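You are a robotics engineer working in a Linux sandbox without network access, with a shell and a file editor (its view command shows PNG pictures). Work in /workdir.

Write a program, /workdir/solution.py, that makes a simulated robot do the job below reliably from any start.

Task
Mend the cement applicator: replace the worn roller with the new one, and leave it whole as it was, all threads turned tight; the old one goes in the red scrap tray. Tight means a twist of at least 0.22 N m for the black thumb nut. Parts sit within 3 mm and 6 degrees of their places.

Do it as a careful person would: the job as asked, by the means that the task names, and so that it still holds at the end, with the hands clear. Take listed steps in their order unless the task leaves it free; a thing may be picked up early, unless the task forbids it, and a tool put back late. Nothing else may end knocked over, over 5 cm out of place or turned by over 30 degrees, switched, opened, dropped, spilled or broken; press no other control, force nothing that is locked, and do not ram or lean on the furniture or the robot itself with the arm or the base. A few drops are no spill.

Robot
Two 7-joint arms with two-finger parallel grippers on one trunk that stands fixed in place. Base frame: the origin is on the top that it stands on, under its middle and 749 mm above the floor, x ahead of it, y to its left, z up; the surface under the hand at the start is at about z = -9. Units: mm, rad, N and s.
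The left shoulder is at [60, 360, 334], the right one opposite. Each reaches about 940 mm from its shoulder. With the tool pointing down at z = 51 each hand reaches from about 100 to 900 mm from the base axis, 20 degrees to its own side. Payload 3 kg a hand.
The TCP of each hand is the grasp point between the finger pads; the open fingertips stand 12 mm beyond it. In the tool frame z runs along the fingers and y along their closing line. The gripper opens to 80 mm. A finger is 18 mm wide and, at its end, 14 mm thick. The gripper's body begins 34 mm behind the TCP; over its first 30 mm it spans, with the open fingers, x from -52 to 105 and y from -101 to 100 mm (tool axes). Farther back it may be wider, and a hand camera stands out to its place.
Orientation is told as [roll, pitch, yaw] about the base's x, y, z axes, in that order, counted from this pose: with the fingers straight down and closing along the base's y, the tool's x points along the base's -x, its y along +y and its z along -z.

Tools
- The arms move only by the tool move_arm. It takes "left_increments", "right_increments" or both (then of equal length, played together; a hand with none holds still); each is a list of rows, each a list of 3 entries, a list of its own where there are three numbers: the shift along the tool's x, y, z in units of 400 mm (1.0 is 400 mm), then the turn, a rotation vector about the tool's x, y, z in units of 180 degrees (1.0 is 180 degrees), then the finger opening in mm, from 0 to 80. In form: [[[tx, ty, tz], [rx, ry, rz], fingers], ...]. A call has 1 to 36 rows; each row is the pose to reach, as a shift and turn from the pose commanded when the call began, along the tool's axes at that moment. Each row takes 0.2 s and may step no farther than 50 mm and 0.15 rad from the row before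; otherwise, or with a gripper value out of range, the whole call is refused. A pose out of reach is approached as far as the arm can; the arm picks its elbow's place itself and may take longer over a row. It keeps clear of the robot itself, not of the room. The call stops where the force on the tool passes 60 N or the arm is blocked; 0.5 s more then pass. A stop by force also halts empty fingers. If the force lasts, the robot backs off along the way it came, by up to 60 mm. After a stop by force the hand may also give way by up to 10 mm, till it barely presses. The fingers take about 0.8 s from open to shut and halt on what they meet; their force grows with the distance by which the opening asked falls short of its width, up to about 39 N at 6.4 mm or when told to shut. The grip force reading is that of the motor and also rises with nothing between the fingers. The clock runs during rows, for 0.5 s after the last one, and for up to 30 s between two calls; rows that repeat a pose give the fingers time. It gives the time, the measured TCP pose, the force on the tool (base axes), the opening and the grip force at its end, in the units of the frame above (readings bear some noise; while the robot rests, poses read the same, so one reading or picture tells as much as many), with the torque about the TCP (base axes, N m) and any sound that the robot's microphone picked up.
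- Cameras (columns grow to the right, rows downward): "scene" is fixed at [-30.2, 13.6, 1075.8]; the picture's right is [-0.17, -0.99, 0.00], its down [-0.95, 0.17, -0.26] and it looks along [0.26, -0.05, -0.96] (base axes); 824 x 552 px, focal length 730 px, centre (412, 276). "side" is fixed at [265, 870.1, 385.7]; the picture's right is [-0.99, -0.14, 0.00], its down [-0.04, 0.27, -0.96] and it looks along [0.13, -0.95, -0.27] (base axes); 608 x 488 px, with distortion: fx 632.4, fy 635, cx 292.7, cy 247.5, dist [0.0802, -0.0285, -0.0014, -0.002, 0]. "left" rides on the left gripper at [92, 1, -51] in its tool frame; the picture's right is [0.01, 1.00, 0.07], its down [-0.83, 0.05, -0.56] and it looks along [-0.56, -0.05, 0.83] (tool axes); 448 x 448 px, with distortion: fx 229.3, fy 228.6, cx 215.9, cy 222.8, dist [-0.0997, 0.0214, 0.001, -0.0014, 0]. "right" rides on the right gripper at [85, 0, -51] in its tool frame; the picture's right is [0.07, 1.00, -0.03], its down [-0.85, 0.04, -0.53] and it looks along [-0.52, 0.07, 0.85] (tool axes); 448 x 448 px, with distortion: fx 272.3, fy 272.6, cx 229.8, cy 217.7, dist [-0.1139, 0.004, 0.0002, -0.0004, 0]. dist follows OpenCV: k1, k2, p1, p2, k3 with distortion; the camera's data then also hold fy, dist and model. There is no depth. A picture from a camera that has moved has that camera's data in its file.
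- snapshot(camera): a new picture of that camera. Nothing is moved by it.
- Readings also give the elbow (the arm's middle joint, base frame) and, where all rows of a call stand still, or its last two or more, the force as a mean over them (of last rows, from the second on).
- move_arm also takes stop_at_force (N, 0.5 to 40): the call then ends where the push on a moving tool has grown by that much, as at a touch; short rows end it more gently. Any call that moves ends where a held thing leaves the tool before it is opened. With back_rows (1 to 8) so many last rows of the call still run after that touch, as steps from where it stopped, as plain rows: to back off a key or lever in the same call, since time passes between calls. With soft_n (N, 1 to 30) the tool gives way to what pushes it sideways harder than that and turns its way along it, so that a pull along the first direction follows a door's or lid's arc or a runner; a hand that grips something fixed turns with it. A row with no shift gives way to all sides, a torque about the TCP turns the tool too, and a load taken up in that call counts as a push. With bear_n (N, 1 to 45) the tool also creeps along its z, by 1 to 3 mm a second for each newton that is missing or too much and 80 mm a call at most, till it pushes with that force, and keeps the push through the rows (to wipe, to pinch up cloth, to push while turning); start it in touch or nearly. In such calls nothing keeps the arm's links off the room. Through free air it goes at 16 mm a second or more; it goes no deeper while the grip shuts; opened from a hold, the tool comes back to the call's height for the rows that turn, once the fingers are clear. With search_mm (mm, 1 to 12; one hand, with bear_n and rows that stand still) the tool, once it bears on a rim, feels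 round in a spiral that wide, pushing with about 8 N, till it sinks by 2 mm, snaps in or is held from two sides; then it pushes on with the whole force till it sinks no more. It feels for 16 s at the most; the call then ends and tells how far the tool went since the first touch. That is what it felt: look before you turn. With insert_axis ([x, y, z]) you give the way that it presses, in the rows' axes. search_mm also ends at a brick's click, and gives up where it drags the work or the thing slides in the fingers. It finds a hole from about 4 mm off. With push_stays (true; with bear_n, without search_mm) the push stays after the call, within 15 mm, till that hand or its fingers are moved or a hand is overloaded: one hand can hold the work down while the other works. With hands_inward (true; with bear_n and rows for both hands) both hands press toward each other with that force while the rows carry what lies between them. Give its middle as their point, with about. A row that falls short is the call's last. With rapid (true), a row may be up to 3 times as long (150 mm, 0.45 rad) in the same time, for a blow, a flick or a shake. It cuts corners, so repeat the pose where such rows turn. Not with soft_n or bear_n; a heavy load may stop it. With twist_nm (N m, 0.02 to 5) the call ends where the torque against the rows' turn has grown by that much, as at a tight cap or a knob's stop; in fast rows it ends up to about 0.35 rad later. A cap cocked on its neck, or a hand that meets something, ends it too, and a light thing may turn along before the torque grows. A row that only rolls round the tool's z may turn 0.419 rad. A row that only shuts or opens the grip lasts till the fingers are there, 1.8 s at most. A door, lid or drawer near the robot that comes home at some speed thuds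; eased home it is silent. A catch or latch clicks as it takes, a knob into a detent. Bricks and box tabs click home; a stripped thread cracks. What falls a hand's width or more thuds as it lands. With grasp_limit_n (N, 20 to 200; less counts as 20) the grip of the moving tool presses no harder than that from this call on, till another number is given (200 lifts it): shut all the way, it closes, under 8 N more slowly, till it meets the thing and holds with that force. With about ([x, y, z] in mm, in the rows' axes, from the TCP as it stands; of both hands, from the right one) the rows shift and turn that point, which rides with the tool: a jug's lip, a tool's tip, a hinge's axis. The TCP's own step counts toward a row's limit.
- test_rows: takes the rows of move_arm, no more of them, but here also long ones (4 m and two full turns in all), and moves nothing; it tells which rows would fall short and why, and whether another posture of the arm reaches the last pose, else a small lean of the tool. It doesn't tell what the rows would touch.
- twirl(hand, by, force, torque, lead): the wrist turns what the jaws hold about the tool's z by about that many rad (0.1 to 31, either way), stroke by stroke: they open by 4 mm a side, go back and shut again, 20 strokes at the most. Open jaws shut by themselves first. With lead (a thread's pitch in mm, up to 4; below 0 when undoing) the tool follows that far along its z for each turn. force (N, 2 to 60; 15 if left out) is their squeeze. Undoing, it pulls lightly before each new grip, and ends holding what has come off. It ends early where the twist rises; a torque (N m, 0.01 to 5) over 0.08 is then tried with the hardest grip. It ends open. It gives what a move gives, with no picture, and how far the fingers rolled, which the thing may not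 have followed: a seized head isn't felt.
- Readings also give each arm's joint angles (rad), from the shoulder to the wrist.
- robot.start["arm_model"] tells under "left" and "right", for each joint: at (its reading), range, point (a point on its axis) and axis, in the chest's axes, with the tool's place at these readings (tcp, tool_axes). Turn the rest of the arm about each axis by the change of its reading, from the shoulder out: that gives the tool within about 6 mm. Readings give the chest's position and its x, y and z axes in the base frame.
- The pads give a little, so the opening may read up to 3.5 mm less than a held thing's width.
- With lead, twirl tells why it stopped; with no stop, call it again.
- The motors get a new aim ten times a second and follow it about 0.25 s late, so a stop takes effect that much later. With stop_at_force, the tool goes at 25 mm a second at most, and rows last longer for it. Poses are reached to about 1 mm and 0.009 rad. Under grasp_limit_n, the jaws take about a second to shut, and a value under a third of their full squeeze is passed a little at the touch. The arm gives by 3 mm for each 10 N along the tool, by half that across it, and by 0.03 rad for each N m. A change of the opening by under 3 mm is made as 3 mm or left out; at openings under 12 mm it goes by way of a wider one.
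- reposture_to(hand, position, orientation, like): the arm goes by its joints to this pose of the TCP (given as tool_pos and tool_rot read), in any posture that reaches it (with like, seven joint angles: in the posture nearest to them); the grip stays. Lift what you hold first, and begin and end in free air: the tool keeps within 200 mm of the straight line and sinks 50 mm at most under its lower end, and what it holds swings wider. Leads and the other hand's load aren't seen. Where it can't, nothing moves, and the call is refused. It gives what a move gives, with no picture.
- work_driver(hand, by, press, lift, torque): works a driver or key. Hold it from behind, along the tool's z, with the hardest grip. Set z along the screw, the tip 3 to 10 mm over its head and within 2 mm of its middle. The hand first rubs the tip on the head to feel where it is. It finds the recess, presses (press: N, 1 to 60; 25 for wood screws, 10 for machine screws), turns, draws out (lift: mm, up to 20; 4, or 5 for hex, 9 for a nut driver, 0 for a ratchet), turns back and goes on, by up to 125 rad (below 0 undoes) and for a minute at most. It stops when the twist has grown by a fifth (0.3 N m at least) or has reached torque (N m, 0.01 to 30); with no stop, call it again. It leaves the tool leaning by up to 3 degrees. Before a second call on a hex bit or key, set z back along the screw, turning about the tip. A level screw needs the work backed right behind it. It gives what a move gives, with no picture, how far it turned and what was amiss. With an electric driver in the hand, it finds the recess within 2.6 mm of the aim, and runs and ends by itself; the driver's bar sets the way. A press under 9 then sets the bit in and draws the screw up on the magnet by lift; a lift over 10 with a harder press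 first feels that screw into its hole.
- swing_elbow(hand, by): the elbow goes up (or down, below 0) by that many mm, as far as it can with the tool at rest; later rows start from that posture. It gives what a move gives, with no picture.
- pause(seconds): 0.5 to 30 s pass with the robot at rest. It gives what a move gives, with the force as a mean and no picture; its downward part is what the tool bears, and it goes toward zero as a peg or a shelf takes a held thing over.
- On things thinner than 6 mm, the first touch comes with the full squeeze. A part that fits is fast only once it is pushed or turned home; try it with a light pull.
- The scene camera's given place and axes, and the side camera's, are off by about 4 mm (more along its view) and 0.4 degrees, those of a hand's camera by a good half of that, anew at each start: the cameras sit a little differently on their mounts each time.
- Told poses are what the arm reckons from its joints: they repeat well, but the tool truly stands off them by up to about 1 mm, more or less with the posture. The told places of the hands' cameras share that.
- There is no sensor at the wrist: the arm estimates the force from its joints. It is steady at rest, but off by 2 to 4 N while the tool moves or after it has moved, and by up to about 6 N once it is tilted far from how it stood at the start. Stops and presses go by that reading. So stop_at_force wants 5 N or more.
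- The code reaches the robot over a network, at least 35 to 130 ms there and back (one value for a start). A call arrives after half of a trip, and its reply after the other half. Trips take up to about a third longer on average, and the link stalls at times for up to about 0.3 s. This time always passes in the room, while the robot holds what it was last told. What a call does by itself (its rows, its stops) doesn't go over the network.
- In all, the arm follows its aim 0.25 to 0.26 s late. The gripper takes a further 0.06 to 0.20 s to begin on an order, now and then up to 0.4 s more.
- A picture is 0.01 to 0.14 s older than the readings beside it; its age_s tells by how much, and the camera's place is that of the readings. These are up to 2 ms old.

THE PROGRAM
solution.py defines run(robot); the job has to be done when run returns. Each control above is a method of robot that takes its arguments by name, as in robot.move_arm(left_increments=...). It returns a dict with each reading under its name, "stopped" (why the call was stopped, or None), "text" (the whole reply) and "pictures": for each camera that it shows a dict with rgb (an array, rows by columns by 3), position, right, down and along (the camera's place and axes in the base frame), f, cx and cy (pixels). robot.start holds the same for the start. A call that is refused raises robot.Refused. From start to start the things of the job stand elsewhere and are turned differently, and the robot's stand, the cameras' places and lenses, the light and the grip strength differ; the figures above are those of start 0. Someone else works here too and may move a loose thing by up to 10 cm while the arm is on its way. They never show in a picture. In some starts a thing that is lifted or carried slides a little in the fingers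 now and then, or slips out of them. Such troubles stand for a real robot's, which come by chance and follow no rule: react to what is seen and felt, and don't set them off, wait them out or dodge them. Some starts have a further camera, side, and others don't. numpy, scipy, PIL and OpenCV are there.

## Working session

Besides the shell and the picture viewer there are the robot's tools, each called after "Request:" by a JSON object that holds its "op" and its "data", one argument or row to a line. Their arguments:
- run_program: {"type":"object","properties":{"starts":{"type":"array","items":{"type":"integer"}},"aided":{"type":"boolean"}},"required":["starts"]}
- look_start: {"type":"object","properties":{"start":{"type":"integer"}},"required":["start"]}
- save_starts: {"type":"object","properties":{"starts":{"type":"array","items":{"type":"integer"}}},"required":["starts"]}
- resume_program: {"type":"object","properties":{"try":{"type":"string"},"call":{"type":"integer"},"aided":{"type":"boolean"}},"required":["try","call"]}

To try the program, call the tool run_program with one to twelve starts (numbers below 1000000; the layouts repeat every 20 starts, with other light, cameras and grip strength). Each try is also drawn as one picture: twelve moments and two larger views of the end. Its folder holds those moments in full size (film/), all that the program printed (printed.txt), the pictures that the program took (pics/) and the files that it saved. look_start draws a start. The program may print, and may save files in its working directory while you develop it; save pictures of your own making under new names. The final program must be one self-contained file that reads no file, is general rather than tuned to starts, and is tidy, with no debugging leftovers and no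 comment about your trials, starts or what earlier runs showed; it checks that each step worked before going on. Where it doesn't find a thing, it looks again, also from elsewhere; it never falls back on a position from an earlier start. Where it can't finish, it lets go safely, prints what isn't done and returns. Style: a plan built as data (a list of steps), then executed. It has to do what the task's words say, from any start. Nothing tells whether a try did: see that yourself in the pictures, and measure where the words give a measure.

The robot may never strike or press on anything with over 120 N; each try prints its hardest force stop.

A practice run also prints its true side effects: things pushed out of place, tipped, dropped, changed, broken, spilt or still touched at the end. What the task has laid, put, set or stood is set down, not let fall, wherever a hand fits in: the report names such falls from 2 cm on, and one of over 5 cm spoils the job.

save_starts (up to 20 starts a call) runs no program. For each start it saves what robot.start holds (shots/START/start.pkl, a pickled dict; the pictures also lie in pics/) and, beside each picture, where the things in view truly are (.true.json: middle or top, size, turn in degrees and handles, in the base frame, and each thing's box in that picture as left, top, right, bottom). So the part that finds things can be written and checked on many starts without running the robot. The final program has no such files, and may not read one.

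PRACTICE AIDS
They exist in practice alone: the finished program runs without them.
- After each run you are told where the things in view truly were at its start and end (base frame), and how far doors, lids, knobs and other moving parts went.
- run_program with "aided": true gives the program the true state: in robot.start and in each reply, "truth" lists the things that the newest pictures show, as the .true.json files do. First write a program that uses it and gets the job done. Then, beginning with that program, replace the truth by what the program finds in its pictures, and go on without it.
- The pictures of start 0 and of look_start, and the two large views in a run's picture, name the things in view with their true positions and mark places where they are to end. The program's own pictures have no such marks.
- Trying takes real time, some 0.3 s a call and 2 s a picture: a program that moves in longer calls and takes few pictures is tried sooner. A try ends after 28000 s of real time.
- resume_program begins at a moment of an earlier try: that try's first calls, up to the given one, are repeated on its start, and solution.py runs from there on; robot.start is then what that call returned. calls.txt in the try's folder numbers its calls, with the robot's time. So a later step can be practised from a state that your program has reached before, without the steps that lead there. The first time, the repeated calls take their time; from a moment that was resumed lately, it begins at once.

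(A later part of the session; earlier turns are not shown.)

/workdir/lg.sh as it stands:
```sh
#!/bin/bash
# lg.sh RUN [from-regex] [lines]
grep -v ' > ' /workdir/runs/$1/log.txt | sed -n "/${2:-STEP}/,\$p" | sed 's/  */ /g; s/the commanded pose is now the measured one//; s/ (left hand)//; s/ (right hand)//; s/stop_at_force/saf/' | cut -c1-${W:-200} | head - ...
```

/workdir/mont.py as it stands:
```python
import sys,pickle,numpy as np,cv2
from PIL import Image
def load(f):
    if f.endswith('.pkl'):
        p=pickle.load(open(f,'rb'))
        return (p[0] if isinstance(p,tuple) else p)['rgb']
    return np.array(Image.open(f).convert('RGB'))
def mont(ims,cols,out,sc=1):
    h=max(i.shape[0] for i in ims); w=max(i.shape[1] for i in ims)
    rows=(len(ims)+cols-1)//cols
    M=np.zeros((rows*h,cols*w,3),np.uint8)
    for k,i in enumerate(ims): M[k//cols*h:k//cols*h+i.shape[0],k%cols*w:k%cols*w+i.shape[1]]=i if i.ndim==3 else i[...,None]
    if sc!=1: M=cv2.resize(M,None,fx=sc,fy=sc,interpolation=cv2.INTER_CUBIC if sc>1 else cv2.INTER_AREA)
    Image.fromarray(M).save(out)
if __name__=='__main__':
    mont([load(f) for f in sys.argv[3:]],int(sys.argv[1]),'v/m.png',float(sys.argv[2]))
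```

```bash
cd /workdir && cat src/b_shapes.py src/c_vision.py
```

```text
# ---------------------------------------------------------------- solid models

class Prism:
    """A convex outline (anticlockwise) drawn out from `low` to `high` along the z of `pose`."""

    def __init__(self, outline, low, high, pose=np.eye(4), holes=()):
        outline = np.asarray(outline, float)
        sides = np.roll(outline, -1, axis=0) - outline
        spans = np.linalg.norm(sides, axis=1)
        normals = np.c_[sides[:, 1] / spans, -sides[:, 0] / spans, np.zeros(len(spans))]
        up = np.array([0.0, 0.0, 1.0])
        ends = np.cumsum(spans)
        edges = []
        for z, face in ((low, -up), (high, up)):
            for way in np.arange(0.7, ends[-1], 2.0):
                k = np.searchsorted(ends, way)
                along = sides[k] / spans[k]
                x, y = outline[k] + sides[k] - along * (ends[k] - way)
                edges.append([x, y, z, *along, 0, *face, *normals[k], 1])
            for (x, y, radius), (c, s) in itertools.product(holes, circle(1.0, 16)):
                edges.append([x + radius * c, y + radius * s, z, -s, c, 0, *face, *face, 1])
        for k, z in itertools.product(range(len(outline)), np.arange(low + 1, high, 2.0)):
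            sharp = normals[k] @ normals[k - 1] < 0.5
            edges.append([*outline[k], z, *up, *normals[k - 1], *normals[k], sharp])
        edges = np.array(edges)
        axes = pose[:3, :3].T
        self.points = apply(pose, edges[:, :3])
        self.tangents = edges[:, 3:6] @ axes
        self.faces = edges[:, 6:9] @ axes, edges[:, 9:12] @ axes
        self.sharp = edges[:, 12] > 0
        self.corners = apply(pose, [[*xy, z] for z in (low, high) for xy in outline])
        self.normals = np.vstack([normals, -up, up]) @ axes
        on_faces = np.vstack([self.corners[:len(outline)], self.corners[[0, -1]]])
        self.offsets = np.sum(self.normals * on_faces, axis=1)

    def edges_seen_from(self, eye):
        first, second = (np.sum(face * (eye - self.points), axis=1) > 0 for face in self.faces)
        seen = np.where(self.sharp, first | second, first ^ second)
        return self.points[seen], self.tangents[seen]

    def hides(self, points, eye):
        depth = points @ self.normals.T - self.offsets + 0.3
        rate = (eye - points) @ self.normals.T + 1e-9
        crossing = -depth / rate
        enters = np.where(rate < 0, crossing, 0.0).max(axis=1, initial=0.0)
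        leaves = np.where(rate > 0, crossing, 1.0).min(axis=1, initial=1.0)
        return enters < leaves

    def gap_to(self, points):
        return (points @ self.normals.T - self.offsets).max(axis=1)


def circle(radius, count=32):
    angles = (np.arange(count) + 0.5) * 2 * math.pi / count
    return radius * np.c_[np.cos(angles), np.sin(angles)]


def oblong(x0, x1, y0, y1, radius=0.0):
    corners = np.array([[x1 - radius, y1 - radius], [x0 + radius, y1 - radius],
                        [x0 + radius, y0 + radius], [x1 - radius, y0 + radius]])
    return np.repeat(corners, 4, axis=0) + circle(radius, 16) if radius else corners


def box(x0, x1, y0, y1, z0, z1):
    return Prism(oblong(x0, x1, y0, y1), z0, z1)


def resize(factor):
    return np.diag([factor, factor, factor, 1.0])


# A shape is a list of prisms, and a body is a pair of a shape and its pose.  The applicator's
# frame lies on the bench under the roller's middle: x to the studs, y along the roller.
BEARING_Y, STUD_X, AXLE_Z, BEARING_TOP, CAP_TOP, STUD_TOP = 74.3, 23.8, 57.3, 64.3, 78.1, 89.0
TRAY_FLOOR, TRAY_RIM = 4.0, 40.0
ALONG_X = turn(y=math.pi / 2)
NUT = [Prism(circle(14.55), -2.5, 9.5, holes=[(0, 0, 4.05)]), Prism(circle(8.5), -9.5, -2.5)]
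CAP = [Prism(oblong(-37.6, 37.6, -11.85, 11.85, 4.0), -6.7, 6.7,
             holes=[(-STUD_X, 0, 4.45), (STUD_X, 0, 4.45)])]
ROLLER = [Prism(circle(21.9), -59.5, 59.5, ALONG_X), Prism(circle(5.9, 16), -94, 94, ALONG_X)]
FRAME = [box(-60, 134, -119, 119, 0, 8),
         box(-37.6, 37.6, BEARING_Y - 12, BEARING_Y + 12, 8, BEARING_TOP),
         box(-37.6, 37.6, -BEARING_Y - 12, 12 - BEARING_Y, 8, BEARING_TOP),
         box(-44, -41, -62, 62, 8, 35), box(41, 44, -62, 62, 8, 35),
         box(67, 127, -80, 80, 8, 64)]
STUDS = [Prism(circle(4.5, 8), BEARING_TOP, STUD_TOP, shift(STUD_X, side * BEARING_Y))
         for side in (1, -1)]
HULL = [box(-40, 130, -100, 100, 0, 99)]
SHEET = [Prism(oblong(0, 322, -210, 210), -0.5, 0, turn(y=-0.96))]
LEAFLET = [Prism([(0, 0), (193, 0), (187, 266)], -230, 230, turn(x=math.pi / 2))]
FINGER = [Prism([(-12, 0), (5, 0), (5, 16), (-12, 13)], -9, 9, ALONG_X),
          Prism([(3, 6), (34, 12), (34, 27), (18, 27), (3, 16)], -11, 11, ALONG_X)]
PALM = [box(-30, 25, -102, 102, -112, -34), Prism(circle(48, 8), -240, -105)]
FITTINGS = [box(55, 110, -22, 22, -92, -38), box(-52, -30, -22, 22, -110, -48)]


def gripper(tool, opening):
    finger = shift(y=opening / 2)
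    return [(FINGER, tool @ finger), (FINGER, tool @ turn(z=math.pi) @ finger), (PALM, tool)]


@functools.lru_cache
def gripper_skin(opening):
    """Points on the hand's outside, in the tool's frame."""
    fingers = [apply(pose, prism.points[::3])
               for shape, pose in gripper(np.eye(4), opening)[:2] for prism in shape]
    return np.vstack([*fingers, grid(-30, 25, -102, 102, 11, -34), grid(55, 110, -22, 22, 11, -38),
                      *(prism.points[::10] for prism in PALM + FITTINGS),
                      *(prism.corners for prism in PALM + FITTINGS)])


def tray_walls(halves):
    x, y = halves
    return [box(*sides, -TRAY_RIM, 0) for sides in (
        (-x, x, y - 4, y), (-x, x, -y, 4 - y), (x - 4, x, -y, y), (-x, 4 - x, -y, y))]


def gap_between(points, bodies):
    return min(prism.gap_to(apply(inverse(pose), points)).min()
               for shape, pose in bodies for prism in shape)


# ---------------------------------------------------------------- pictures

def grid(x0, x1, y0, y1, pitch, height=0.0):
    x, y = np.mgrid[x0:x1 + 1e-6:pitch, y0:y1 + 1e-6:pitch]
    return np.c_[x.ravel(), y.ravel(), np.full(x.size, height)]


CELL = 2.5
MAP = grid(-50, 800, -700, 700, CELL).reshape(round(850 / CELL) + 1, -1, 3)


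class View:
    """One picture with its camera.  `screens` are the bodies known to stand in the view."""

    def __init__(self, picture, eye=np.eye(4), screens=(), tint=None):
        axes = np.array([picture[key] for key in ("right", "down", "along")], float).T
        self.told = shift(*picture["position"])
        self.told[:3, :3] = Rotation.from_matrix(axes).as_matrix()
        self.pose = self.told @ eye
        self.focal = np.array([picture["f"], picture.get("fy", picture["f"])])
        self.centre = np.array([picture["cx"], picture["cy"]]) - 0.5
        self.lens = np.array(picture.get("dist", np.zeros(5)), float)
        self.rgb = cv2.GaussianBlur(np.asarray(picture["rgb"], np.float32), (0, 0), 0.7)
        self.size = np.array(self.rgb.shape[1::-1])
        self.screens = list(screens)
        self.masks = {}
        self.tint = self.bench_colour() if tint is None else tint

    def project(self, points):
        """Pixels of the points, and which of them lie in the picture."""
        local = (np.asarray(points, float) - self.pose[:3, 3]) @ self.pose[:3, :3]
        flat = local[:, :2] / np.maximum(local[:, 2:], 1.0)
        x, y = flat.T
        r2 = np.minimum(x * x + y * y, 2.6)
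        k1, k2, p1, p2, k3 = self.lens
        bent = flat * (1 + r2 * (k1 + r2 * (k2 + r2 * k3)))[:, None]
        bent += (r2 < 2.6)[:, None] * np.c_[2 * p1 * x * y + p2 * (r2 + 2 * x * x),
                                            p1 * (r2 + 2 * y * y) + 2 * p2 * x * y]
        pixels = bent * self.focal + self.centre
        inside = np.all((pixels > 2) & (pixels < self.size - 3), axis=1)
        return pixels, inside & (local[:, 2] > 10) & (r2 < 2.6)

    def on_plane(self, pixels, height):
        """Where the pixels' rays meet the level plane at `height`."""
        bent = (np.asarray(pixels, float).reshape(-1, 1, 2) - self.centre) / self.focal
        flat = cv2.undistortPoints(bent, np.eye(3), self.lens).reshape(-1, 2)
        rays = np.c_[flat, np.ones(len(flat))] @ self.pose[:3, :3].T
        return self.pose[:3, 3] + rays * (height - self.pose[2, 3]) / np.minimum(rays[:, 2:], -0.02)

    def hidden(self, points, bodies=()):
        hidden = np.zeros(len(points), bool)
        for shape, pose in [*self.screens, *bodies]:
            local = apply(inverse(pose), np.vstack([points, self.pose[:3, 3]]))
            for prism in shape:
                hidden |= prism.hides(local[:-1], local[-1])
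        return hidden

    def sample(self, image, points, bodies=()):
        """The image's values at the points, and which of the points are in plain sight."""
        pixels, inside = self.project(points)
        columns, rows = np.clip(np.rint(pixels), 0, self.size - 1).astype(int).T
        return image[rows, columns], inside & ~self.hidden(points, bodies)

    def bench_colour(self):
        colours, seen = self.sample(self.rgb, grid(100, 500, -500, 500, 10))
        return np.median(colours[seen], axis=0)

    def mask(self, colour):
        if colour not in self.masks:
            self.masks[colour] = self.pixels_in(colour)
        return self.masks[colour]

    def pixels_in(self, colour):
        """The pixels of a colour, judged against the bench's own; "bench" is the bare bench."""
        rgb = self.rgb / self.tint + 0.02
        warm, yellow = np.log(rgb[..., 0] / rgb[..., 1]), np.log(rgb[..., 1] / rgb[..., 2])
        light = rgb.mean(axis=2)
        if colour == "orange":
            return (yellow > 0.18) & (warm + yellow > 0.33) & (yellow > 0.5 * warm)
        if colour == "red":
            return (warm > 0.3) & (yellow < 0.45 * warm)
        if colour == "blue":
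            return (warm < -0.25) & (yellow < -0.2)
        if colour == "black":
            around = cv2.morphologyEx(np.minimum(light, 1.0), cv2.MORPH_CLOSE, np.ones((71, 71)))
            return (light < 0.8 * around) & (np.abs(warm - 0.04) < 0.11) & (yellow < 0.07)
        smooth = cv2.GaussianBlur(np.log(rgb), (0, 0), 1.0)
        rough = cv2.morphologyEx(smooth, cv2.MORPH_GRADIENT, np.ones((3, 3))).max(axis=2)
        return (np.hypot(warm, yellow) < 0.14) & (rough < 0.09) & (np.abs(light - 1) < 0.5)

    def from_above(self, image, height):
        """An image laid out over MAP, as if all that it shows lay at `height`."""
        values, seen = self.sample(image, MAP.reshape(-1, 3) + [0, 0, height])
        return (values * seen).reshape(MAP.shape[:2]).astype(np.float32)

    def find_edges(self, pixels, normals, reach):
        """How far along each normal the nearest clear edge lies, and whether there is one."""
        steps = np.arange(-reach - 1.5, reach + 1.6, 0.5)
        tangents = normals[:, ::-1] * [1, -1]
        across = pixels[:, None] + steps[None, :, None] * normals[:, None]
        profile = np.mean([cv2.remap(self.rgb, (across + k * tangents[:, None]).astype(np.float32),
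                                     None, cv2.INTER_LINEAR, borderMode=cv2.BORDER_REPLICATE)
                           for k in (-1.2, 0, 1.2)], axis=0)
        slope = np.linalg.norm(profile[:, 2:] - profile[:, :-2], axis=2)
        before, here, after = slope[:, :-2], slope[:, 1:-1], slope[:, 2:]
        contrast = here / (profile[:, 2:-2].mean(axis=2) + 60)
        offsets = steps[2:-2] + 0.25 * (after - before) / np.maximum(2 * here - before - after, 1e-3)
        peaks = (here >= before) & (here > after) & (contrast > 0.04)
        merit = peaks * np.minimum(contrast, 0.25) * np.exp(-(steps[2:-2] / reach) ** 2)
        best = np.arange(len(pixels)), merit.argmax(axis=1)
        return offsets[best], merit[best] > 0


def match_edges(view, bodies, others, reach):
    """Pair the visible edge points of the bodies with edges in the picture."""
    owners, points, world, ahead = [], [], [], []
    for number, (shape, pose) in enumerate(bodies):
        for prism in shape:
            local, tangents = prism.edges_seen_from(apply(inverse(pose), view.pose[:3, 3]))
            owners += [number] * len(local)
            points.append(local)
            world.append(apply(pose, local))
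            ahead.append(apply(pose, local + 0.2 * tangents))
    owners, points, world = np.array(owners, int), np.vstack(points), np.vstack(world)
    pixels, seen = view.project(world)
    seen &= ~view.hidden(world, [*bodies, *others])
    along = (view.project(np.vstack(ahead))[0] - pixels)[seen]
    normals = along[:, ::-1] * [1, -1] / (np.linalg.norm(along, axis=1, keepdims=True) + 1e-9)
    if not seen.any():
        return owners[seen], points[seen], normals, np.zeros(0), 0
    offsets, found = view.find_edges(pixels[seen], normals, reach)
    levels = np.sum(pixels[seen] * normals, axis=1) + offsets
    return owners[seen][found], points[seen][found], normals[found], levels[found], seen.sum()


def fit_edges(views, model, spread, others=(), reaches=(7, 5, 3.5, 2.5, 1.5), start=None):
    """Fit `model`, which turns numbers near zero (give or take `spread`) into bodies and may
    also move the cameras.  Gives the numbers and the share of model edges found in place."""
    spread = np.asarray(spread, float)
    values = np.zeros(len(spread)) if start is None else np.asarray(start, float) / spread

    def misses(values):
        poses = np.array([pose for _, pose in model(values * spread)])
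        result = []
        for view, (owners, points, normals, levels, _) in zip(views, matches):
            world = np.einsum("nij,nj->ni", poses[owners, :3, :3], points) + poses[owners, :3, 3]
            result.append(np.sum(view.project(world)[0] * normals, axis=1) - levels)
        return np.concatenate(result)

    for reach in reaches:
        bodies = model(values * spread)
        matches = [match_edges(view, bodies, others, reach) for view in views]
        miss = misses(values)
        slopes = np.array([misses(values + step) - miss
                           for step in 1e-3 * np.eye(len(values))]) / 1e-3
        for _ in range(5):
            weighted = slopes / (1 + (miss / (0.3 * reach)) ** 2)
            step = -np.linalg.solve(weighted @ slopes.T + np.eye(len(values)),
                                    weighted @ miss + values)
            values, miss = values + step, miss + step @ slopes
    expected = sum(match[4] for match in matches)
    return values * spread, np.sum(np.abs(misses(values)) < 1.0) / max(expected, 40)


def outline_from_above(bodies, cells):
    """The bodies' shadow on a square of map cells round the origin."""
    image = np.zeros((2 * cells + 1, 2 * cells + 1), np.uint8)
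    for shape, pose in bodies:
        for prism in shape:
            corners = (apply(pose, prism.corners)[:, 1::-1] / CELL + cells) * 16
            cv2.fillConvexPoly(image, cv2.convexHull(corners.astype(np.int32)), 1, shift=4)
    return image


def likeness(layout, bodies, cells):
    """For each map cell, how much better the bodies' shadow is filled than its surroundings."""
    inside = outline_from_above(bodies, cells)
    ring = cv2.dilate(inside, np.ones((9, 9))) - cv2.dilate(inside, np.ones((3, 3)))
    return cv2.filter2D(layout, -1, inside / inside.sum() - ring / ring.sum(),
                        borderType=cv2.BORDER_CONSTANT)


def peaks_of(scores, least):
    """(score, layer, place) of the best spots in a stack of maps, the best first."""
    best = scores.max(axis=0)
    cells = np.argwhere((best == ndimage.maximum_filter(best, 11)) & (best > least))
    peaks = []
    for row, column in sorted(cells.tolist(), key=lambda cell: -best[tuple(cell)]):
        if all(length(MAP[row, column] - place) > 15 for _, _, place in peaks):
            peaks.append((best[row, column], scores[:, row, column].argmax(), MAP[row, column]))
    return peaks


class Clutter:
    """The room round a point that the views cannot show to be empty or a known body."""

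    PITCH, CELLS = 6.0, (52, 52, 24)

    def __init__(self, views, bodies, middle, floor):
        self.corner = np.array([middle[0] - 156, middle[1] - 156, floor + 4])
        points = np.indices(self.CELLS).reshape(3, -1).T * self.PITCH + self.corner
        shown, empty = np.zeros((2, len(points)), bool)
        for view in views:
            known = np.zeros(view.rgb.shape[:2], np.uint8)
            for shape, pose in bodies:
                for pixels, inside in (view.project(apply(pose, prism.points)) for prism in shape):
                    if inside.sum() > 2:
                        cv2.fillConvexPoly(known, cv2.convexHull(np.int32(pixels[inside])), 1)
            plain = view.mask("bench") | (cv2.dilate(known, np.ones((9, 9))) > 0)
            values, seen = view.sample(plain, points, bodies)
            shown |= seen
            empty |= seen & values
        self.filled = np.pad((shown & ~empty).reshape(self.CELLS), 1)

    def count(self, points):
        cells = np.rint((points - self.corner) / self.PITCH).astype(int) + 1
        return int(self.filled[tuple(np.clip(cells, 0, np.add(self.CELLS, 1)).T)].sum())
```

```bash
cd /workdir && cat src/c_w_parts.py
```

```text
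# ---------------------------------------------------------------- parts

NUT_GRIP = 6.5          # height of the grasp point over a nut's middle
NUT_TRAVEL = 8.5        # how far a nut on its stud's tip is over its seat


class Part:
    """A part: its looks, the hand that suits it, its seat in the applicator, and where it is."""

    def __init__(self, name, shape, colour, hand, seat):
        self.name, self.shape, self.colour, self.hand, self.seat = name, shape, colour, hand, seat
        self.pose = None        # in the base frame, with the applicator's scale
        self.in_hand = None     # in the tool's frame, while it is held
        self.state = "lost"     # "lost", "loose", "held", "seated" or "threaded"
        self.bad_grasps = []

    def corners(self, pose):
        return apply(pose, np.vstack([prism.corners for prism in self.shape]))

    def width(self, in_hand):
        return np.ptp(self.corners(in_hand)[:, 1])

    def resting(self, attitude, point):
        """The pose in that attitude with the middle over the point and the lowest corner at it."""
        attitude = shift(*-place_of(attitude)) @ attitude
        return shift(*point) @ shift(z=-self.corners(attitude)[:, 2].min()) @ attitude


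def make_parts():
    axle = shift(z=AXLE_Z) @ turn(z=math.pi / 2)
    parts = [Part("worn roller", ROLLER, "orange", "right", axle),
             Part("new roller", ROLLER, "blue", "left", axle)]
    for name, side in SIDE.items():
        y = side * BEARING_Y
        parts.append(Part(f"{name} cap", CAP, "orange", name, shift(0, y, CAP_TOP - 6.7)))
        parts.append(Part(f"{name} nut", NUT, "black", name, shift(STUD_X, y, CAP_TOP + 9.6)))
    return {part.name: part for part in parts}


def rigid(pose):
    return pose @ resize(1 / length(pose[:3, 0]))


def moved(pose, six):
    """The pose shifted, and turned about its own origin, along the axes it is given in."""
    return shift(*place_of(pose)) @ nudge(six) @ shift(*-place_of(pose)) @ pose


def level(part, pose, up=(0, 0, 1)):
    """Of the poses in which the part looks the same, that with its z most nearly `up`."""
    _, y, z = np.asarray(up) @ pose[:3, :3]
    if part.shape is ROLLER:
        return pose @ turn(x=math.atan2(-y, z))
    return pose @ turn(x=math.pi) if part.shape is CAP and z < 0 else pose


def apart(part, first, second):
    """Distance and angle between two poses of a part, leaving out turns that do not show."""
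    cosines = np.sum(rigid(first)[:3, :3] * rigid(second)[:3, :3], axis=0)
    cosine = (cosines[2] if part.shape is NUT else
              abs(cosines[0]) if part.shape is ROLLER else np.abs(cosines).min())
    return length(place_of(first) - place_of(second)), math.acos(np.clip(cosine, -1, 1))


def tilt_of(part, pose):
    """How far the part is from lying the way it does on the applicator."""
    return math.acos(np.clip(rigid(level(part, pose))[2, 2], -1, 1))


def is_on_its_side(part, pose):
    return part.shape is CAP and np.abs(pose[2, :3]).argmax() == 1


def as_gripped(part, in_hand):
    """The part's pose in the hand once the closing fingers have centred and squared it."""
    axes = rigid(in_hand)[:3, :3]
    x, y, z = axes[1]
    across = ((x, y, 0) if part.shape is NUT else (0, y, z) if part.shape is ROLLER else
              (0, y, 0) if abs(y) > abs(z) else (0, 0, z))
    return moved(in_hand, [0, -in_hand[1, 3], 0, *np.cross(axes @ across, (0, 1, 0))])


FREE = (8, 8, 8, 0.2, 0.2, 0.2)
LYING = (4, 4, 0.05, 0.001, 0.001, 0.1)
GRIPPED = (3, 1, 3, 0.002, 0.1, 0.01)
ON_STUD = (0.1, 0.1, 4, 0.001, 0.001, 0.001)


def fit_part(views, part, guess, spread, others, axes=np.eye(4)):
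    """The part's pose near the guess, and a mark from 0 to 1 for how well it shows there.
    `spread` tells how far it may be shifted and turned along `axes`."""
    def posed(six):
        return axes @ moved(inverse(axes) @ guess, six)

    six, support = fit_edges(views, lambda six: [(part.shape, posed(six))], spread, others)
    pose = posed(six)
    inner = apply(pose, part.shape[0].points[::7] * [0.8, 0.7, 0.7])
    shown = np.concatenate([values[seen] for values, seen in
                            (view.sample(view.mask(part.colour), inner, others) for view in views)])
    return pose, support * min(1.0, 2.0 * shown.sum() / max(len(shown), 1))


def attitudes_of(part):
    """The ways in which the part may lie on a level top, the usual one first."""
    if part.shape is NUT:
        return [np.eye(4), turn(y=math.pi)] + [turn(z=k * math.pi / 4) @ turn(y=tilt)
                                               for tilt in (0.9, math.pi / 2) for k in range(8)]
    return [np.eye(4)] if part.shape is ROLLER else [np.eye(4), turn(x=math.pi / 2), ALONG_X]


def tops_at(frame, point):
    """The heights at which something may lie there: on the bench, or on the applicator."""
    x, y, _ = apply(inverse(frame), point)
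    outside = FRAME[0].gap_to(np.array([[x, y, 0.0]]))[0] > 1
    return [apply(frame, [0, 0, z])[2] for z in ((0,) if outside else (8, 22, 42, BEARING_TOP))]


def sightings(view, part, frame, others):
    """(mark, pose) wherever something like the part shows in the view, the likeliest first."""
    yaws = [0] if part.shape is NUT else np.arange(24) * math.pi / 24
    turns = [turn(z=yaw) @ attitude @ resize(length(frame[:3, 0]))
             for yaw in yaws for attitude in attitudes_of(part)[:2 if part.shape is CAP else None]]
    height = part.resting(turns[0], place_of(frame))[2, 3]
    layout = view.from_above(view.mask(part.colour), height)
    scores = np.array([likeness(layout, [(part.shape[:2 if part.shape is NUT else 1], lying)], 34)
                       for lying in turns])
    found = []
    for score, layer, (x, y, _) in peaks_of(scores, 0.3)[:10]:
        ray = place_of(view.pose) - [x, y, height]
        for top in [frame[2, 3]] + tops_at(frame, place_of(frame)):
            point = [x, y, frame[2, 3]] + ray * (top - frame[2, 3]) / ray[2]
            if min(abs(top - there) for there in tops_at(frame, point)) < 1:
                pose, mark = fit_part([view], part, part.resting(turns[layer], point),
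                                      (8, 8, 1, 0.02, 0.02, 0.2), others)
                found.append((mark * min(1.0, 0.4 + score), pose))
    return sorted(found, key=lambda sighting: -sighting[0])


def distinct(poses):
    """The poses, less those that lie close to an earlier one."""
    kept = []
    for pose in poses:
        if all(length(place_of(pose - other)) > 30 for other in kept):
            kept.append(pose)
    return kept


def fit_fallen(views, part, rough, frame, others):
    """Like fit_part, for a nut or a cap that may lie any way up, or lean on something."""
    lying, leaning = [], []
    for attitude in attitudes_of(part):
        attitude = turn(z=heading_of(rough)) @ attitude @ resize(length(frame[:3, 0]))
        guess = min((part.resting(attitude, (*rough[:2, 3], top))
                     for top in tops_at(frame, place_of(rough))),
                    key=lambda pose: abs(pose[2, 3] - rough[2, 3]))
        lying.append(fit_part(views, part, guess, (6, 6, 0.3, 0.001, 0.001, 0.3), others))
        guess = shift(z=rough[2, 3] - guess[2, 3]) @ guess
        leaning.append(fit_part(views, part, fit_part(views, part, guess, FREE, others)[0],
                                FREE, others))
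    return max(lying + [(pose, mark - 0.06) for pose, mark in leaning], key=lambda fit: fit[1])


def applicator_sightings(view, parts):
    """Rough frames of whatever looks like the assembled applicator, the likeliest first."""
    fitted = [part for part in parts.values() if part.name != "new roller"]
    layouts = {"orange": view.from_above(view.mask("orange"), 65),
               "black": view.from_above(view.mask("black"), 88)}
    turns = [turn(z=yaw) @ resize(scale)
             for yaw in np.arange(-0.7, 0.71, 0.05) for scale in (0.94, 1.0, 1.06)]
    scores = np.array([
        sum(likeness(layout, [(part.shape[:1], frame @ part.seat) for part in fitted
                              if part.colour == colour], 48) for colour, layout in layouts.items())
        for frame in turns])
    found = []
    for score, layer, (x, y, _) in peaks_of(scores, 0.5)[:4]:
        guess = shift(x, y, -4) @ turns[layer]

        def frame_of(values):
            return guess @ shift(*values[:3]) @ turn(z=values[3]) @ resize(1 + values[4])

        values, support = fit_edges(
            [view], lambda values: [(FRAME[:1], frame_of(values))]
            + [(part.shape, frame_of(values) @ part.seat) for part in fitted],
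            (6, 6, 0.5, 0.05, 0.04), [(FRAME[1:], guess)])
        found.append((score * support, frame_of(values)))
    return sorted(found, key=lambda sighting: -sighting[0])


def fit_applicator(views, parts, guess, eye_spread):
    """Fit the assembled applicator and the camera's seat on the hand to the views.
    Gives the frame, the camera's correction, the parts' poses and the edges' support."""
    def solution(values):
        frame = guess @ shift(*values[6:9]) @ turn(z=values[9]) @ resize(1 + values[10])
        play = {"left nut": shift(z=values[11]), "right nut": shift(z=values[12]),
                "worn roller": shift(values[13], values[14]),
                "left cap": np.eye(4), "right cap": np.eye(4)}
        return frame, nudge(values[:6]), {name: frame @ parts[name].seat @ play[name]
                                          for name in play}

    def model(values):
        _, eye, poses = solution(values)
        for view in views:
            view.pose = view.told @ eye
        return [(parts[name].shape[:1], pose) for name, pose in poses.items()]

    spread = [eye_spread] * 3 + [eye_spread / 600] * 3 + [5, 5, 5, 0.03, 0.03, 1, 1, 1, 0.5]
    values, support = fit_edges(views, model, spread, [(FRAME[1:3], guess)],
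                                reaches=(12, 10, 8, 6, 5, 4, 3, 2.5, 2, 1.5, 1.5))
    return *solution(values), support


def tray_in(view, floor):
    """The tray's frame (x along it, at the rim) and its half sizes, or None if it is not seen."""
    rim = floor + TRAY_RIM
    layout = cv2.morphologyEx(view.from_above(view.mask("red"), rim).astype(np.uint8),
                              cv2.MORPH_OPEN, np.ones((3, 3)))
    labels, count = ndimage.label(layout)
    if not count:
        return None
    cells = MAP[labels == 1 + np.bincount(labels.ravel())[1:].argmax()]
    (x, y), sizes, degrees = cv2.minAreaRect(cells[:, :2].astype(np.float32))
    if min(sizes) < 60:
        return None
    yaw = math.radians(degrees + (90 if sizes[1] > sizes[0] else 0))
    return shift(x, y, rim) @ turn(z=yaw), np.array([max(sizes), min(sizes)]) / 2


def leaflet_in(views, frame):
    """The pose of the leaflet's foot, a long bright edge beyond the applicator, and its support."""
    layout = np.zeros(MAP.shape[:2], np.float32)
    for view in views:
        light = view.from_above(view.rgb.mean(axis=2), frame[2, 3])
        rise = np.roll(light, -2, axis=0) / (np.roll(light, 2, axis=0) + 1)
        layout[(rise > 1.13) & (rise < 1.9) & (MAP[..., 0] > frame[0, 3] + 40)] = 1
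    yaws = np.arange(-0.6, 0.61, 0.02)
    lines = [outline_from_above([([box(0, 1, -210, 210, 0, 1)], turn(z=yaw))], 90) for yaw in yaws]
    peaks = peaks_of(np.array([cv2.filter2D(layout, -1, line / line.sum()) for line in lines]), 0.3)
    best = None, 0.0
    for (_, layer, (x, y, _)), along in itertools.product(peaks[:4], range(-60, 61, 20)):
        def pose_of(values):
            return (shift(x, y, frame[2, 3]) @ turn(z=yaws[layer] + values[2])
                    @ shift(values[0], along + values[1]) @ resize(1 + values[3]))

        values, support = fit_edges(views, lambda values: [(SHEET, pose_of(values))],
                                    (5, 20, 0.02, 0.06), reaches=(14, 10, 7, 4, 2.5, 1.5))
        if support > best[1]:
            best = pose_of(values), support
    return best


PITCHES = (-0.37, 0.9)  # how far the hand can lean at the bench, towards its camera and away


def unrest(part, pose):
    """How far the part is from lying right, if it is let go in this pose."""
    tilt = tilt_of(part, pose)
    return 6 * tilt if tilt < 0.45 else 5 + abs(tilt - 1.3) if tilt < 1.92 else 12 - tilt


def ways_to_lay(part, in_hand):
    """(unrest, lean of the tool) for the ways to set down a part that is held like this."""
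    if is_on_its_side(part, in_hand):
        return [(0.0, turn(x=roll) @ DOWN) for roll in (0.5, -0.5)]
    x, _, z = level(part, DOWN @ in_hand)[:3, 2]
    leans = [turn(y=pitch) @ DOWN for pitch in (np.clip(-math.atan2(x, z), *PITCHES), 0, *PITCHES)]
    return [(unrest(part, lean @ in_hand), lean) for lean in leans]


def grasps_of(part):
    """(awkwardness, tool pose) for the ways to take the part where it is."""
    base, scale = rigid(level(part, part.pose)), length(part.pose[:3, 0])
    leans = (0, 0.15, -0.15, 0.3, -0.3, 0.42, -0.42)
    if part.shape is ROLLER:
        for yaw, along, roll, pitch, high in itertools.product(
                (0, math.pi), (0, 15, -15, 30, -30, 44, -44), leans, leans, (4, 8)):
            yield (abs(along) / 60 + 2 * abs(roll) + 3 * abs(pitch) + (high - 4) / 12,
                   base @ turn(z=yaw) @ shift(along * scale) @ turn(x=roll) @ turn(y=pitch)
                   @ shift(z=high) @ DOWN)
    elif part.shape is CAP:
        end, high = 19 * scale + 10.5, 6.7 * scale + 1.5
        places = ((0, end), (1, -end), (2, 0))
        if is_on_its_side(part, base):
            base, high = base @ turn(x=-math.copysign(math.pi / 2, base[2, 1])), 11.85 * scale + 4
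            places = ((0, 0), (1, 20), (1, -20))
        for yaw, (awkward, along), pitch, roll in itertools.product(
                (0, math.pi), places, (*leans, 0.8, -0.8, 1.25, -1.25), (0, 0.25, -0.25, 0.5, -0.5)):
            yield (awkward + 4 * abs(pitch) + 5 * abs(roll), base @ turn(z=yaw) @ shift(along)
                   @ turn(x=roll) @ turn(y=pitch) @ shift(z=high + 2 * bool(pitch or roll)) @ DOWN)
    else:
        x, y, z = apply(part.pose, [0, 0, 3.5])
        z = max(z + NUT_GRIP - 3.5 * scale, part.corners(part.pose)[:, 2].min() + 15.5)
        first, count = (math.atan2(base[1, 2], base[0, 2]), 2 if abs(base[2, 2]) < 0.95 else 12)
        for k, pitch in itertools.product(range(count), (0, 0.2, -0.2, 0.45, 0.7, *PITCHES)):
            tool = tool_pose((x, y, z + abs(pitch)), first + 2 * math.pi * k / count, pitch)
            ways = ways_to_lay(part, as_gripped(part, inverse(tool) @ part.pose))
            yield min(way[0] for way in ways) + 2 * abs(pitch), tool


def turns_alike(part):
    """The turns about the upright after which the part sits just as well."""
    count = 12 if part.shape is NUT else 2
    return [turn(z=2 * math.pi * k / count) for k in range(count)]
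```

```bash
cd /workdir && cat runs/015_start1/printed.txt; W=230 ./lg.sh 015_start1 "STEP scrap" 70
```

```text
take off left nut: the hand met something on its way to the left nut
take off right nut: the hand met something on its way to the right nut
scrap worn roller: the worn roller does not go down into the tray
scrap worn roller: the worn roller does not go down into the tray
seat new roller: the new roller does not come up
seat new roller: no pose of the hand for the new roller is clear and in reach
seat new roller: no pose of the hand for the new roller is clear and in reach
seat new roller: no pose of the hand for the new roller is clear and in reach
seat new roller: no pose of the hand for the new roller is clear and in reach
seat new roller: no pose of the hand for the new roller is clear and in reach
seat new roller: no pose of the hand for the new roller is clear and in reach
seat new roller: no pose of the hand for the new roller is clear and in reach
Not done: seat new roller; seat left cap; seat right cap; screw on right nut; screw on left nut; inspect; clear away
 662.8 c297 v79 STEP scrap worn roller cpu 26
 676.2 c302 v81 < find_tray . ([ 305.38 -232.18 30.55] y96.3 zx0.0 zy0.0,[113.19 63.08])
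 688.3 c307 v83 < choose_spot . [502.5 -35. -9.45]
 688.3 c308 v83 < best_pose (left,[297.94 50.07 53.62] y91.9 zx-0.0 zy0.0) tests 7
 697.6 c310 v84 < confirm . [297.85 51.51 49.64] y92.0 zx-0.0 zy0.0 marks n1 max0.83 last0.83 TRUE [298.0, 50.0, 50.0] y-88.0 t0 err [-0.15 1.51 -0.36]
 708.2 c318 v85 < confirm . [297.6 52.42 49.67] y91.9 zx-0.0 zy0.0 marks n1 max0.82 last0.82 TRUE [298.0, 50.0, 50.0] y-88.0 t0 err [-0.4 2.42 -0.33]
 712.9 c321 v86 < measure_in_hand . [ 2.72 0.13 -4.26] y-179.9 zx0.2 zy-0.0 w43.9 marks n7 max0.77 last0.77 TRUE [297.0, 51.0, 85.0] y-88.0 t0 err [ 0.32 -1.32 -0.55]
 712.9 c321 v86 < pick left 
 712.9 c322 v86 < best_pose (left,[ 304.95 -229.48 21.27] y96.2 zx-0.2 zy-0.0) tests 8
 717.2 c324 v87 < measure_in_hand . [ 1.9 -0.75 -4.16] y-179.9 zx0.5 zy-0.0 w43.9 marks n1 max0.89 last0.89 TRUE [306.0, -232.0, 89.0] y-83.0 t0 err [ 0.16 -0.01 -1.14]
 720.8 c328 v88 < measure_in_hand . [ 2.46 0. -4.38] y-179.9 zx0.5 zy-0.0 w43.9 marks n1 max0.9 last0.9 TRUE [306.0, -232.0, 73.0] y-83.0 t0 err [ 0.37 -0.78 -1.05]
 720.8 c328 v88 < bring_over [ 305.38 -232.18 17.02] y96.3 zx0.0 zy0.0 
 720.8 c329 v89 < tray_is_below False 
 742.1 c336 v91 < find_tray . ([ 305.42 -231.91 30.55] y96.5 zx0.0 zy0.0,[113.22 63.14])
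 747.0 c338 v91 < best_pose (left,[ 305.14 -229.44 21.37] y96.4 zx-0.5 zy-0.0) tests 9
 758.3 c341 v92 < measure_in_hand . [ 2.11 -0.13 -4.45] y-179.9 zx0.4 zy-0.0 w43.9 marks n1 max0.92 last0.92 TRUE [303.0, -232.0, 91.0] y-83.0 t1 err [ 0.2 -0.55 -0.43]
 759.7 c343 v93 < measure_in_hand . [ 2.03 -0.12 -4.13] y-179.9 zx0.4 zy0.0 w43.9 marks n1 max0.9 last0.9 TRUE [305.0, -231.0, 73.0] y-83.0 t0 err [ 0.31 -0.66 -0.51]
 759.7 c343 v93 < bring_over [ 305.42 -231.91 17.02] y96.5 zx0.0 zy-0.0 
 759.7 c344 v94 < tray_is_below False 
 781.1 c351 v96 < find_tray . ([ 306.17 -232.06 30.55] y95.5 zx0.0 zy0.0,[113.34 63.09])
 785.9 c353 v96 < best_pose (left,[ 306.09 -230.01 21.13] y95.5 zx-0.4 zy0.0) tests 10
 797.4 c356 v97 < measure_in_hand . [ 2.17 -0.13 -4.2 ] y-180.0 zx0.5 zy0.0 w43.9 marks n1 max0.9 last0.9 TRUE [307.0, -232.0, 88.0] y-84.0 t0 err [-0.71 -0.61 -0.48]
 800.8 c360 v98 < measure_in_hand . [ 2.06 -0.16 -4.19] y180.0 zx0.4 zy0.0 w43.9 marks n1 max0.88 last0.88 TRUE [307.0, -232.0, 72.0] y-85.0 t0 err [-0.07 -0.2 -0.68]
 800.8 c360 v98 < bring_over [ 306.17 -232.06 17.02] y95.5 zx0.0 zy0.0 
 800.8 c361 v99 < tray_is_below False 
 822.1 c368 v101 < find_tray . ([ 305.61 -232.23 30.55] y96.2 zx0.0 zy0.0,[113.73 63.31])
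 827.0 c370 v101 < best_pose (left,[500.64 -37.89 36.49] y-120.0 zx-21.2 zy0.0) tests 11
 837.0 c373 v102 < measure_in_hand . [ 2.39 -0.06 -4.44] y180.0 zx0.3 zy0.0 w43.9 marks n1 max0.81 last0.81 TRUE [502.0, -34.0, 68.0] y60.0 t21 err [ 0.35 0.1 -0.17]
 840.3 c377 v103 < measure_in_hand . [ 2.76 -0.06 -4.45] y180.0 zx0.3 zy0.0 w43.9 marks n1 max0.8 last0.8 TRUE [502.0, -35.0, 54.0] y60.0 t21 err [ 0.84 0.47 -0.68]
 840.3 c377 v103 < bring_over [502.5 -35. 33.32] y-120.1 zx-20.8 zy-0.0 
 844.4 c378 v103 # move_arm {'saf': 6.0} stopped in row 16: touch [501.0, -38.1, 36.1] [1.3, -0.9, -2.5] 43.9 j [ 1.36 -0.56 1.88]
 844.4 c378 v103 < lower -0.38 F[1.3, -0.9, -2.5] [501. -38.1 36.1] y-120.0 zx-20.4 zy0.0
 865.3 c386 v105 < find_tray . ([ 305.98 -231.89 30.55] y96.2 zx0.0 zy0.0,[113.23 62.98])
 874.0 c392 v108 < examine . [511.17 -26.27 13.24] y62.3 zx0.3 zy0.0 marks n68 max0.82 last0.81 TRUE [511.0, -26.0, 14.0] y62.0 t12 err [ 0.17 -0.27 -0.76]
 874.0 c392 v108 < locate . 
 874.0 c392 v108 < is_in_tray False 
 892.0 c397 v110 < choose_spot . [495. 97.5 -9.45]
 910.5 c404 v113 < examine . [511.09 -25.79 12.79] y62.5 zx-0.5 zy0.0 marks n78 max0.82 last0.77 TRUE [511.0, -26.0, 14.0] y62.0 t12 err [ 0.09 0.21 -1.21]
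 910.5 c404 v113 < locate . 
 924.9 c406 v113 < best_pose (left,[497.34 -53.46 17. ] y-117.5 zx0.5 zy8.6) tests 12
 934.7 c409 v114 < confirm . [511.37 -25.78 12.79] y61.9 zx-0.4 zy-0.0 marks n1 max0.76 last0.76 TRUE [511.0, -26.0, 14.0] y62.0 t12 err [ 0.37 0.22 -1.21]
 945.2 c417 v115 < confirm . [511.6 -25.29 12.82] y61.8 zx-0.4 zy-0.0 marks n1 max0.83 last0.83 TRUE [511.0, -26.0, 14.0] y62.0 t12 err [ 0.6 0.71 -1.18]
 950.0 c420 v116 < measure_in_hand . [31.78 -0.13 -4.29] y0.0 zx0.5 zy0.0 w43.7 marks n75 max0.76 last0.26 TRUE [510.0, -26.0, 47.0] y62.0 t11 err [ 1.18 0.82 -0.29]
 950.0 c420 v116 < pick left 
 950.0 c421 v116 < best_pose (left,[ 302.71 -200.32 21.61] y96.2 zx0.5 zy-0.0) tests 13
 959.0 c423 v117 < measure_in_hand . [31.23 0.09 -4.49] y-0.0 zx0.2 zy0.0 w43.7 marks n1 max0.93 last0.93 TRUE [307.0, -231.0, 87.0] y-84.0 t3 err [-0.4 -0.68 -0.5 ]
 962.6 c427 v118 < measure_in_hand . [31.2 -0.1 -4.54] y-0.0 zx0.2 zy0.0 w43.7 marks n1 max0.9 last0.9 TRUE [306.0, -231.0, 73.0] y-84.0 t3 err [ 0.16 -1.23 -0.65]
 962.6 c427 v118 < bring_over [ 305.98 -231.89 17.02] y-83.8 zx-0.0 zy0.0 
 962.6 c428 v119 < tray_is_below False 
 983.6 c435 v121 < find_tray . ([ 305.86 -232.19 30.55] y96.5 zx0.0 zy0.0,[113.19 63.05])
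 988.4 c437 v121 < best_pose (left,[ 302.39 -201.2 21.67] y96.6 zx0.2 zy-0.0) tests 14
 999.8 c440 v122 < measure_in_hand . [31.28 0.05 -4.53] y-0.1 zx0.0 zy0.0 w43.7 marks n1 max0.91 last0.91 TRUE [308.0, -231.0, 85.0] y-83.0 t3 err [ 0.11 -0.43 -0.45]
 1003.3 c444 v123 < measure_in_hand . [31.23 0.03 -4.57] y-0.1 zx0.1 zy0.0 w43.7 marks n1 max0.94 last0.94 TRUE [305.0, -232.0, 73.0] y-83.0 t3 err [ 0.39 -0.62 -0.61]
 1003.3 c444 v123 < bring_over [ 305.86 -232.19 17.02] y-83.5 zx0.0 zy0.0 
 1003.3 c445 v124 < tray_is_below False 
 1024.4 c452 v126 < find_tray . ([ 306.26 -232.15 30.55] y95.9 zx0.0 zy0.0,[113.49 63.03])
 1029.2 c454 v126 < best_pose (left,[ 302.96 -201.11 21.66] y96.0 zx0.1 zy-0.0) tests 15
 1040.6 c457 v127 < measure_in_hand . [31.22 -0.06 -4.71] y-0.2 zx-0.0 zy0.0 w43.7 marks n1 max0.94 last0.94 TRUE [303.0, -232.0, 88.0] y-84.0 t3 err [-0.51 -0.44 -1.1 ]
 1044.0 c461 v128 < measure_in_hand . [31.42 0.04 -4.64] y-0.1 zx0.0 zy0.0 w43.7 marks n1 max0.94 last0.94 TRUE [306.0, -232.0, 73.0] y-84.0 t3 err [-0.42 -0.64 -0.84]
 1044.0 c461 v128 < bring_over [ 306.26 -232.15 17.02] y-84.1 zx0.0 zy-0.0 
 1044.0 c462 v129 < tray_is_below False 
 1065.0 c469 v131 < find_tray . ([ 306.09 -232.14 30.55] y95.7 zx0.0 zy0.0,[113.43 63.06])
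 1069.9 c471 v131 < best_pose (left,[508.74 105.48 97.64] y30.0 zx51.6 zy0.0) tests 16
 1080.7 c474 v132 < measure_in_hand . [31.23 -0.13 -4.88] y-0.2 zx0.1 zy0.0 w43.7 marks n1 max0.92 last0.92 TRUE [497.0, 99.0, 106.0] y-149.0 t51 err [ 0.2 -0.45 -1.08]
 1084.0 c478 v133 < measure_in_hand . [31.42 -0.15 -4.65] y-0.1 zx0.0 zy0.0 w43.7 marks n1 max0.91 last0.91 TRUE [495.0, 98.0, 91.0] y-150.0 t52 err [-0.29 -0.28 -0.73]
 1084.0 c478 v133 < bring_over [495. 97.5 70.15] y-150.2 zx-51.5 zy-0.1 
 1088.3 c479 v133 # move_arm {'saf': 6.0} stopped in row 17: touch [509.2, 105.4, 96.5] [0.2, -0.7, -4.4] 43.7 j [ 0.96 -0.28 -0.56]
 1088.3 c479 v133 < lower -1.16 F[0.2, -0.7, -4.4] [509.2 105.4 96.5] y29.7 zx51.3 zy0.1
 1092.0 c481 v133 # move_arm {} heard: thud, thud [464.7, 80.0, 136.8] [0.6, 1.1, -2.8] 55.8 j [ 1.02 -0.21 -0.64]
 1110.1 c487 v135 < find_tray . ([ 305.69 -232.42 30.55] y96.3 zx0.0 zy0.0,[113.19 63.08])
```

```bash
cd /workdir && ls runs/015_start1 runs/015_start1/film; ls runs/015_start1/pics | tail -5; cat dev.py | head -60
```

```text
runs/015_start1:
calls.txt
film
film.png
log.txt
pics
printed.txt
reach.txt
solution.py
states.txt
views.pkl

runs/015_start1/film:
00_0s.png
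01_38s.png
02_83s.png
03_150s.png
04_226s.png
05_333s.png
06_474s.png
07_659s.png
08_863s.png
09_1070s.png
10_1259s.png
11_1457s.png
714_left.png
716_left.json
716_left.png
718_left.json
718_left.png
import pickle,glob,sys,time
for f in sorted(glob.glob('/workdir/src/[a-z]_*.py')): exec(compile(open(f).read(),f,'exec'))
from mont import mont
np.set_printoptions(suppress=True,precision=2,linewidth=170)
def overlay(view,bodies,others=(),sc=3,crop=None,col=(255,0,255),gamma=0.7):
    im=cv2.resize((255*(np.clip(view.rgb,0,255)/255)**gamma).astype(np.uint8),None,fx=sc,fy=sc,interpolation=cv2.INTER_CUBIC)
    for shape,pose in bodies:
        for pr in shape:
            w=apply(pose,pr.edges_seen_from(apply(inverse(pose),view.pose[:3,3]))[0])
            px,ok=view.project(w); ok&=~view.hidden(w,[*bodies,*others])
            for u,v in (px[ok]+0.5)*sc-0.5: im[int(round(v)),int(round(u))]=col; im[int(round(v)),int(round(u))+1]=col
    if crop is not None:
        c=view.project([crop[0]])[0][0]*sc; h=crop[1]*sc
        im=cv2.getRectSubPix(im,(int(2*h),int(2*h)),(round(c[0])+.5,round(c[1])+.5))
    return im
def trueA(T):
    w=[t for t in T if t['name']=='worn roller'][0]; s=w['size'][0]/188
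    return shift(w['centre'][0],w['centre'][1],w['centre'][2]-57*s)@turn(z=math.radians(w['yaw']+90)),s
def load_views(run, only=None):
    f=open(f'/workdir/runs/{run}/views.pkl','rb'); out={}; n=0
    while True:
        try: d=pickle.load(f)
        except EOFError: break
        n+=1
        if only is not None and n not in only: continue
        pic=dict(d['pic']); pic['rgb']=cv2.imdecode(pic['rgb'],1)
        v=View(pic,d['eye'],gripper(d['tool'],d['width']),d['tint']); v.d=d; out[n]=v
    return out
```

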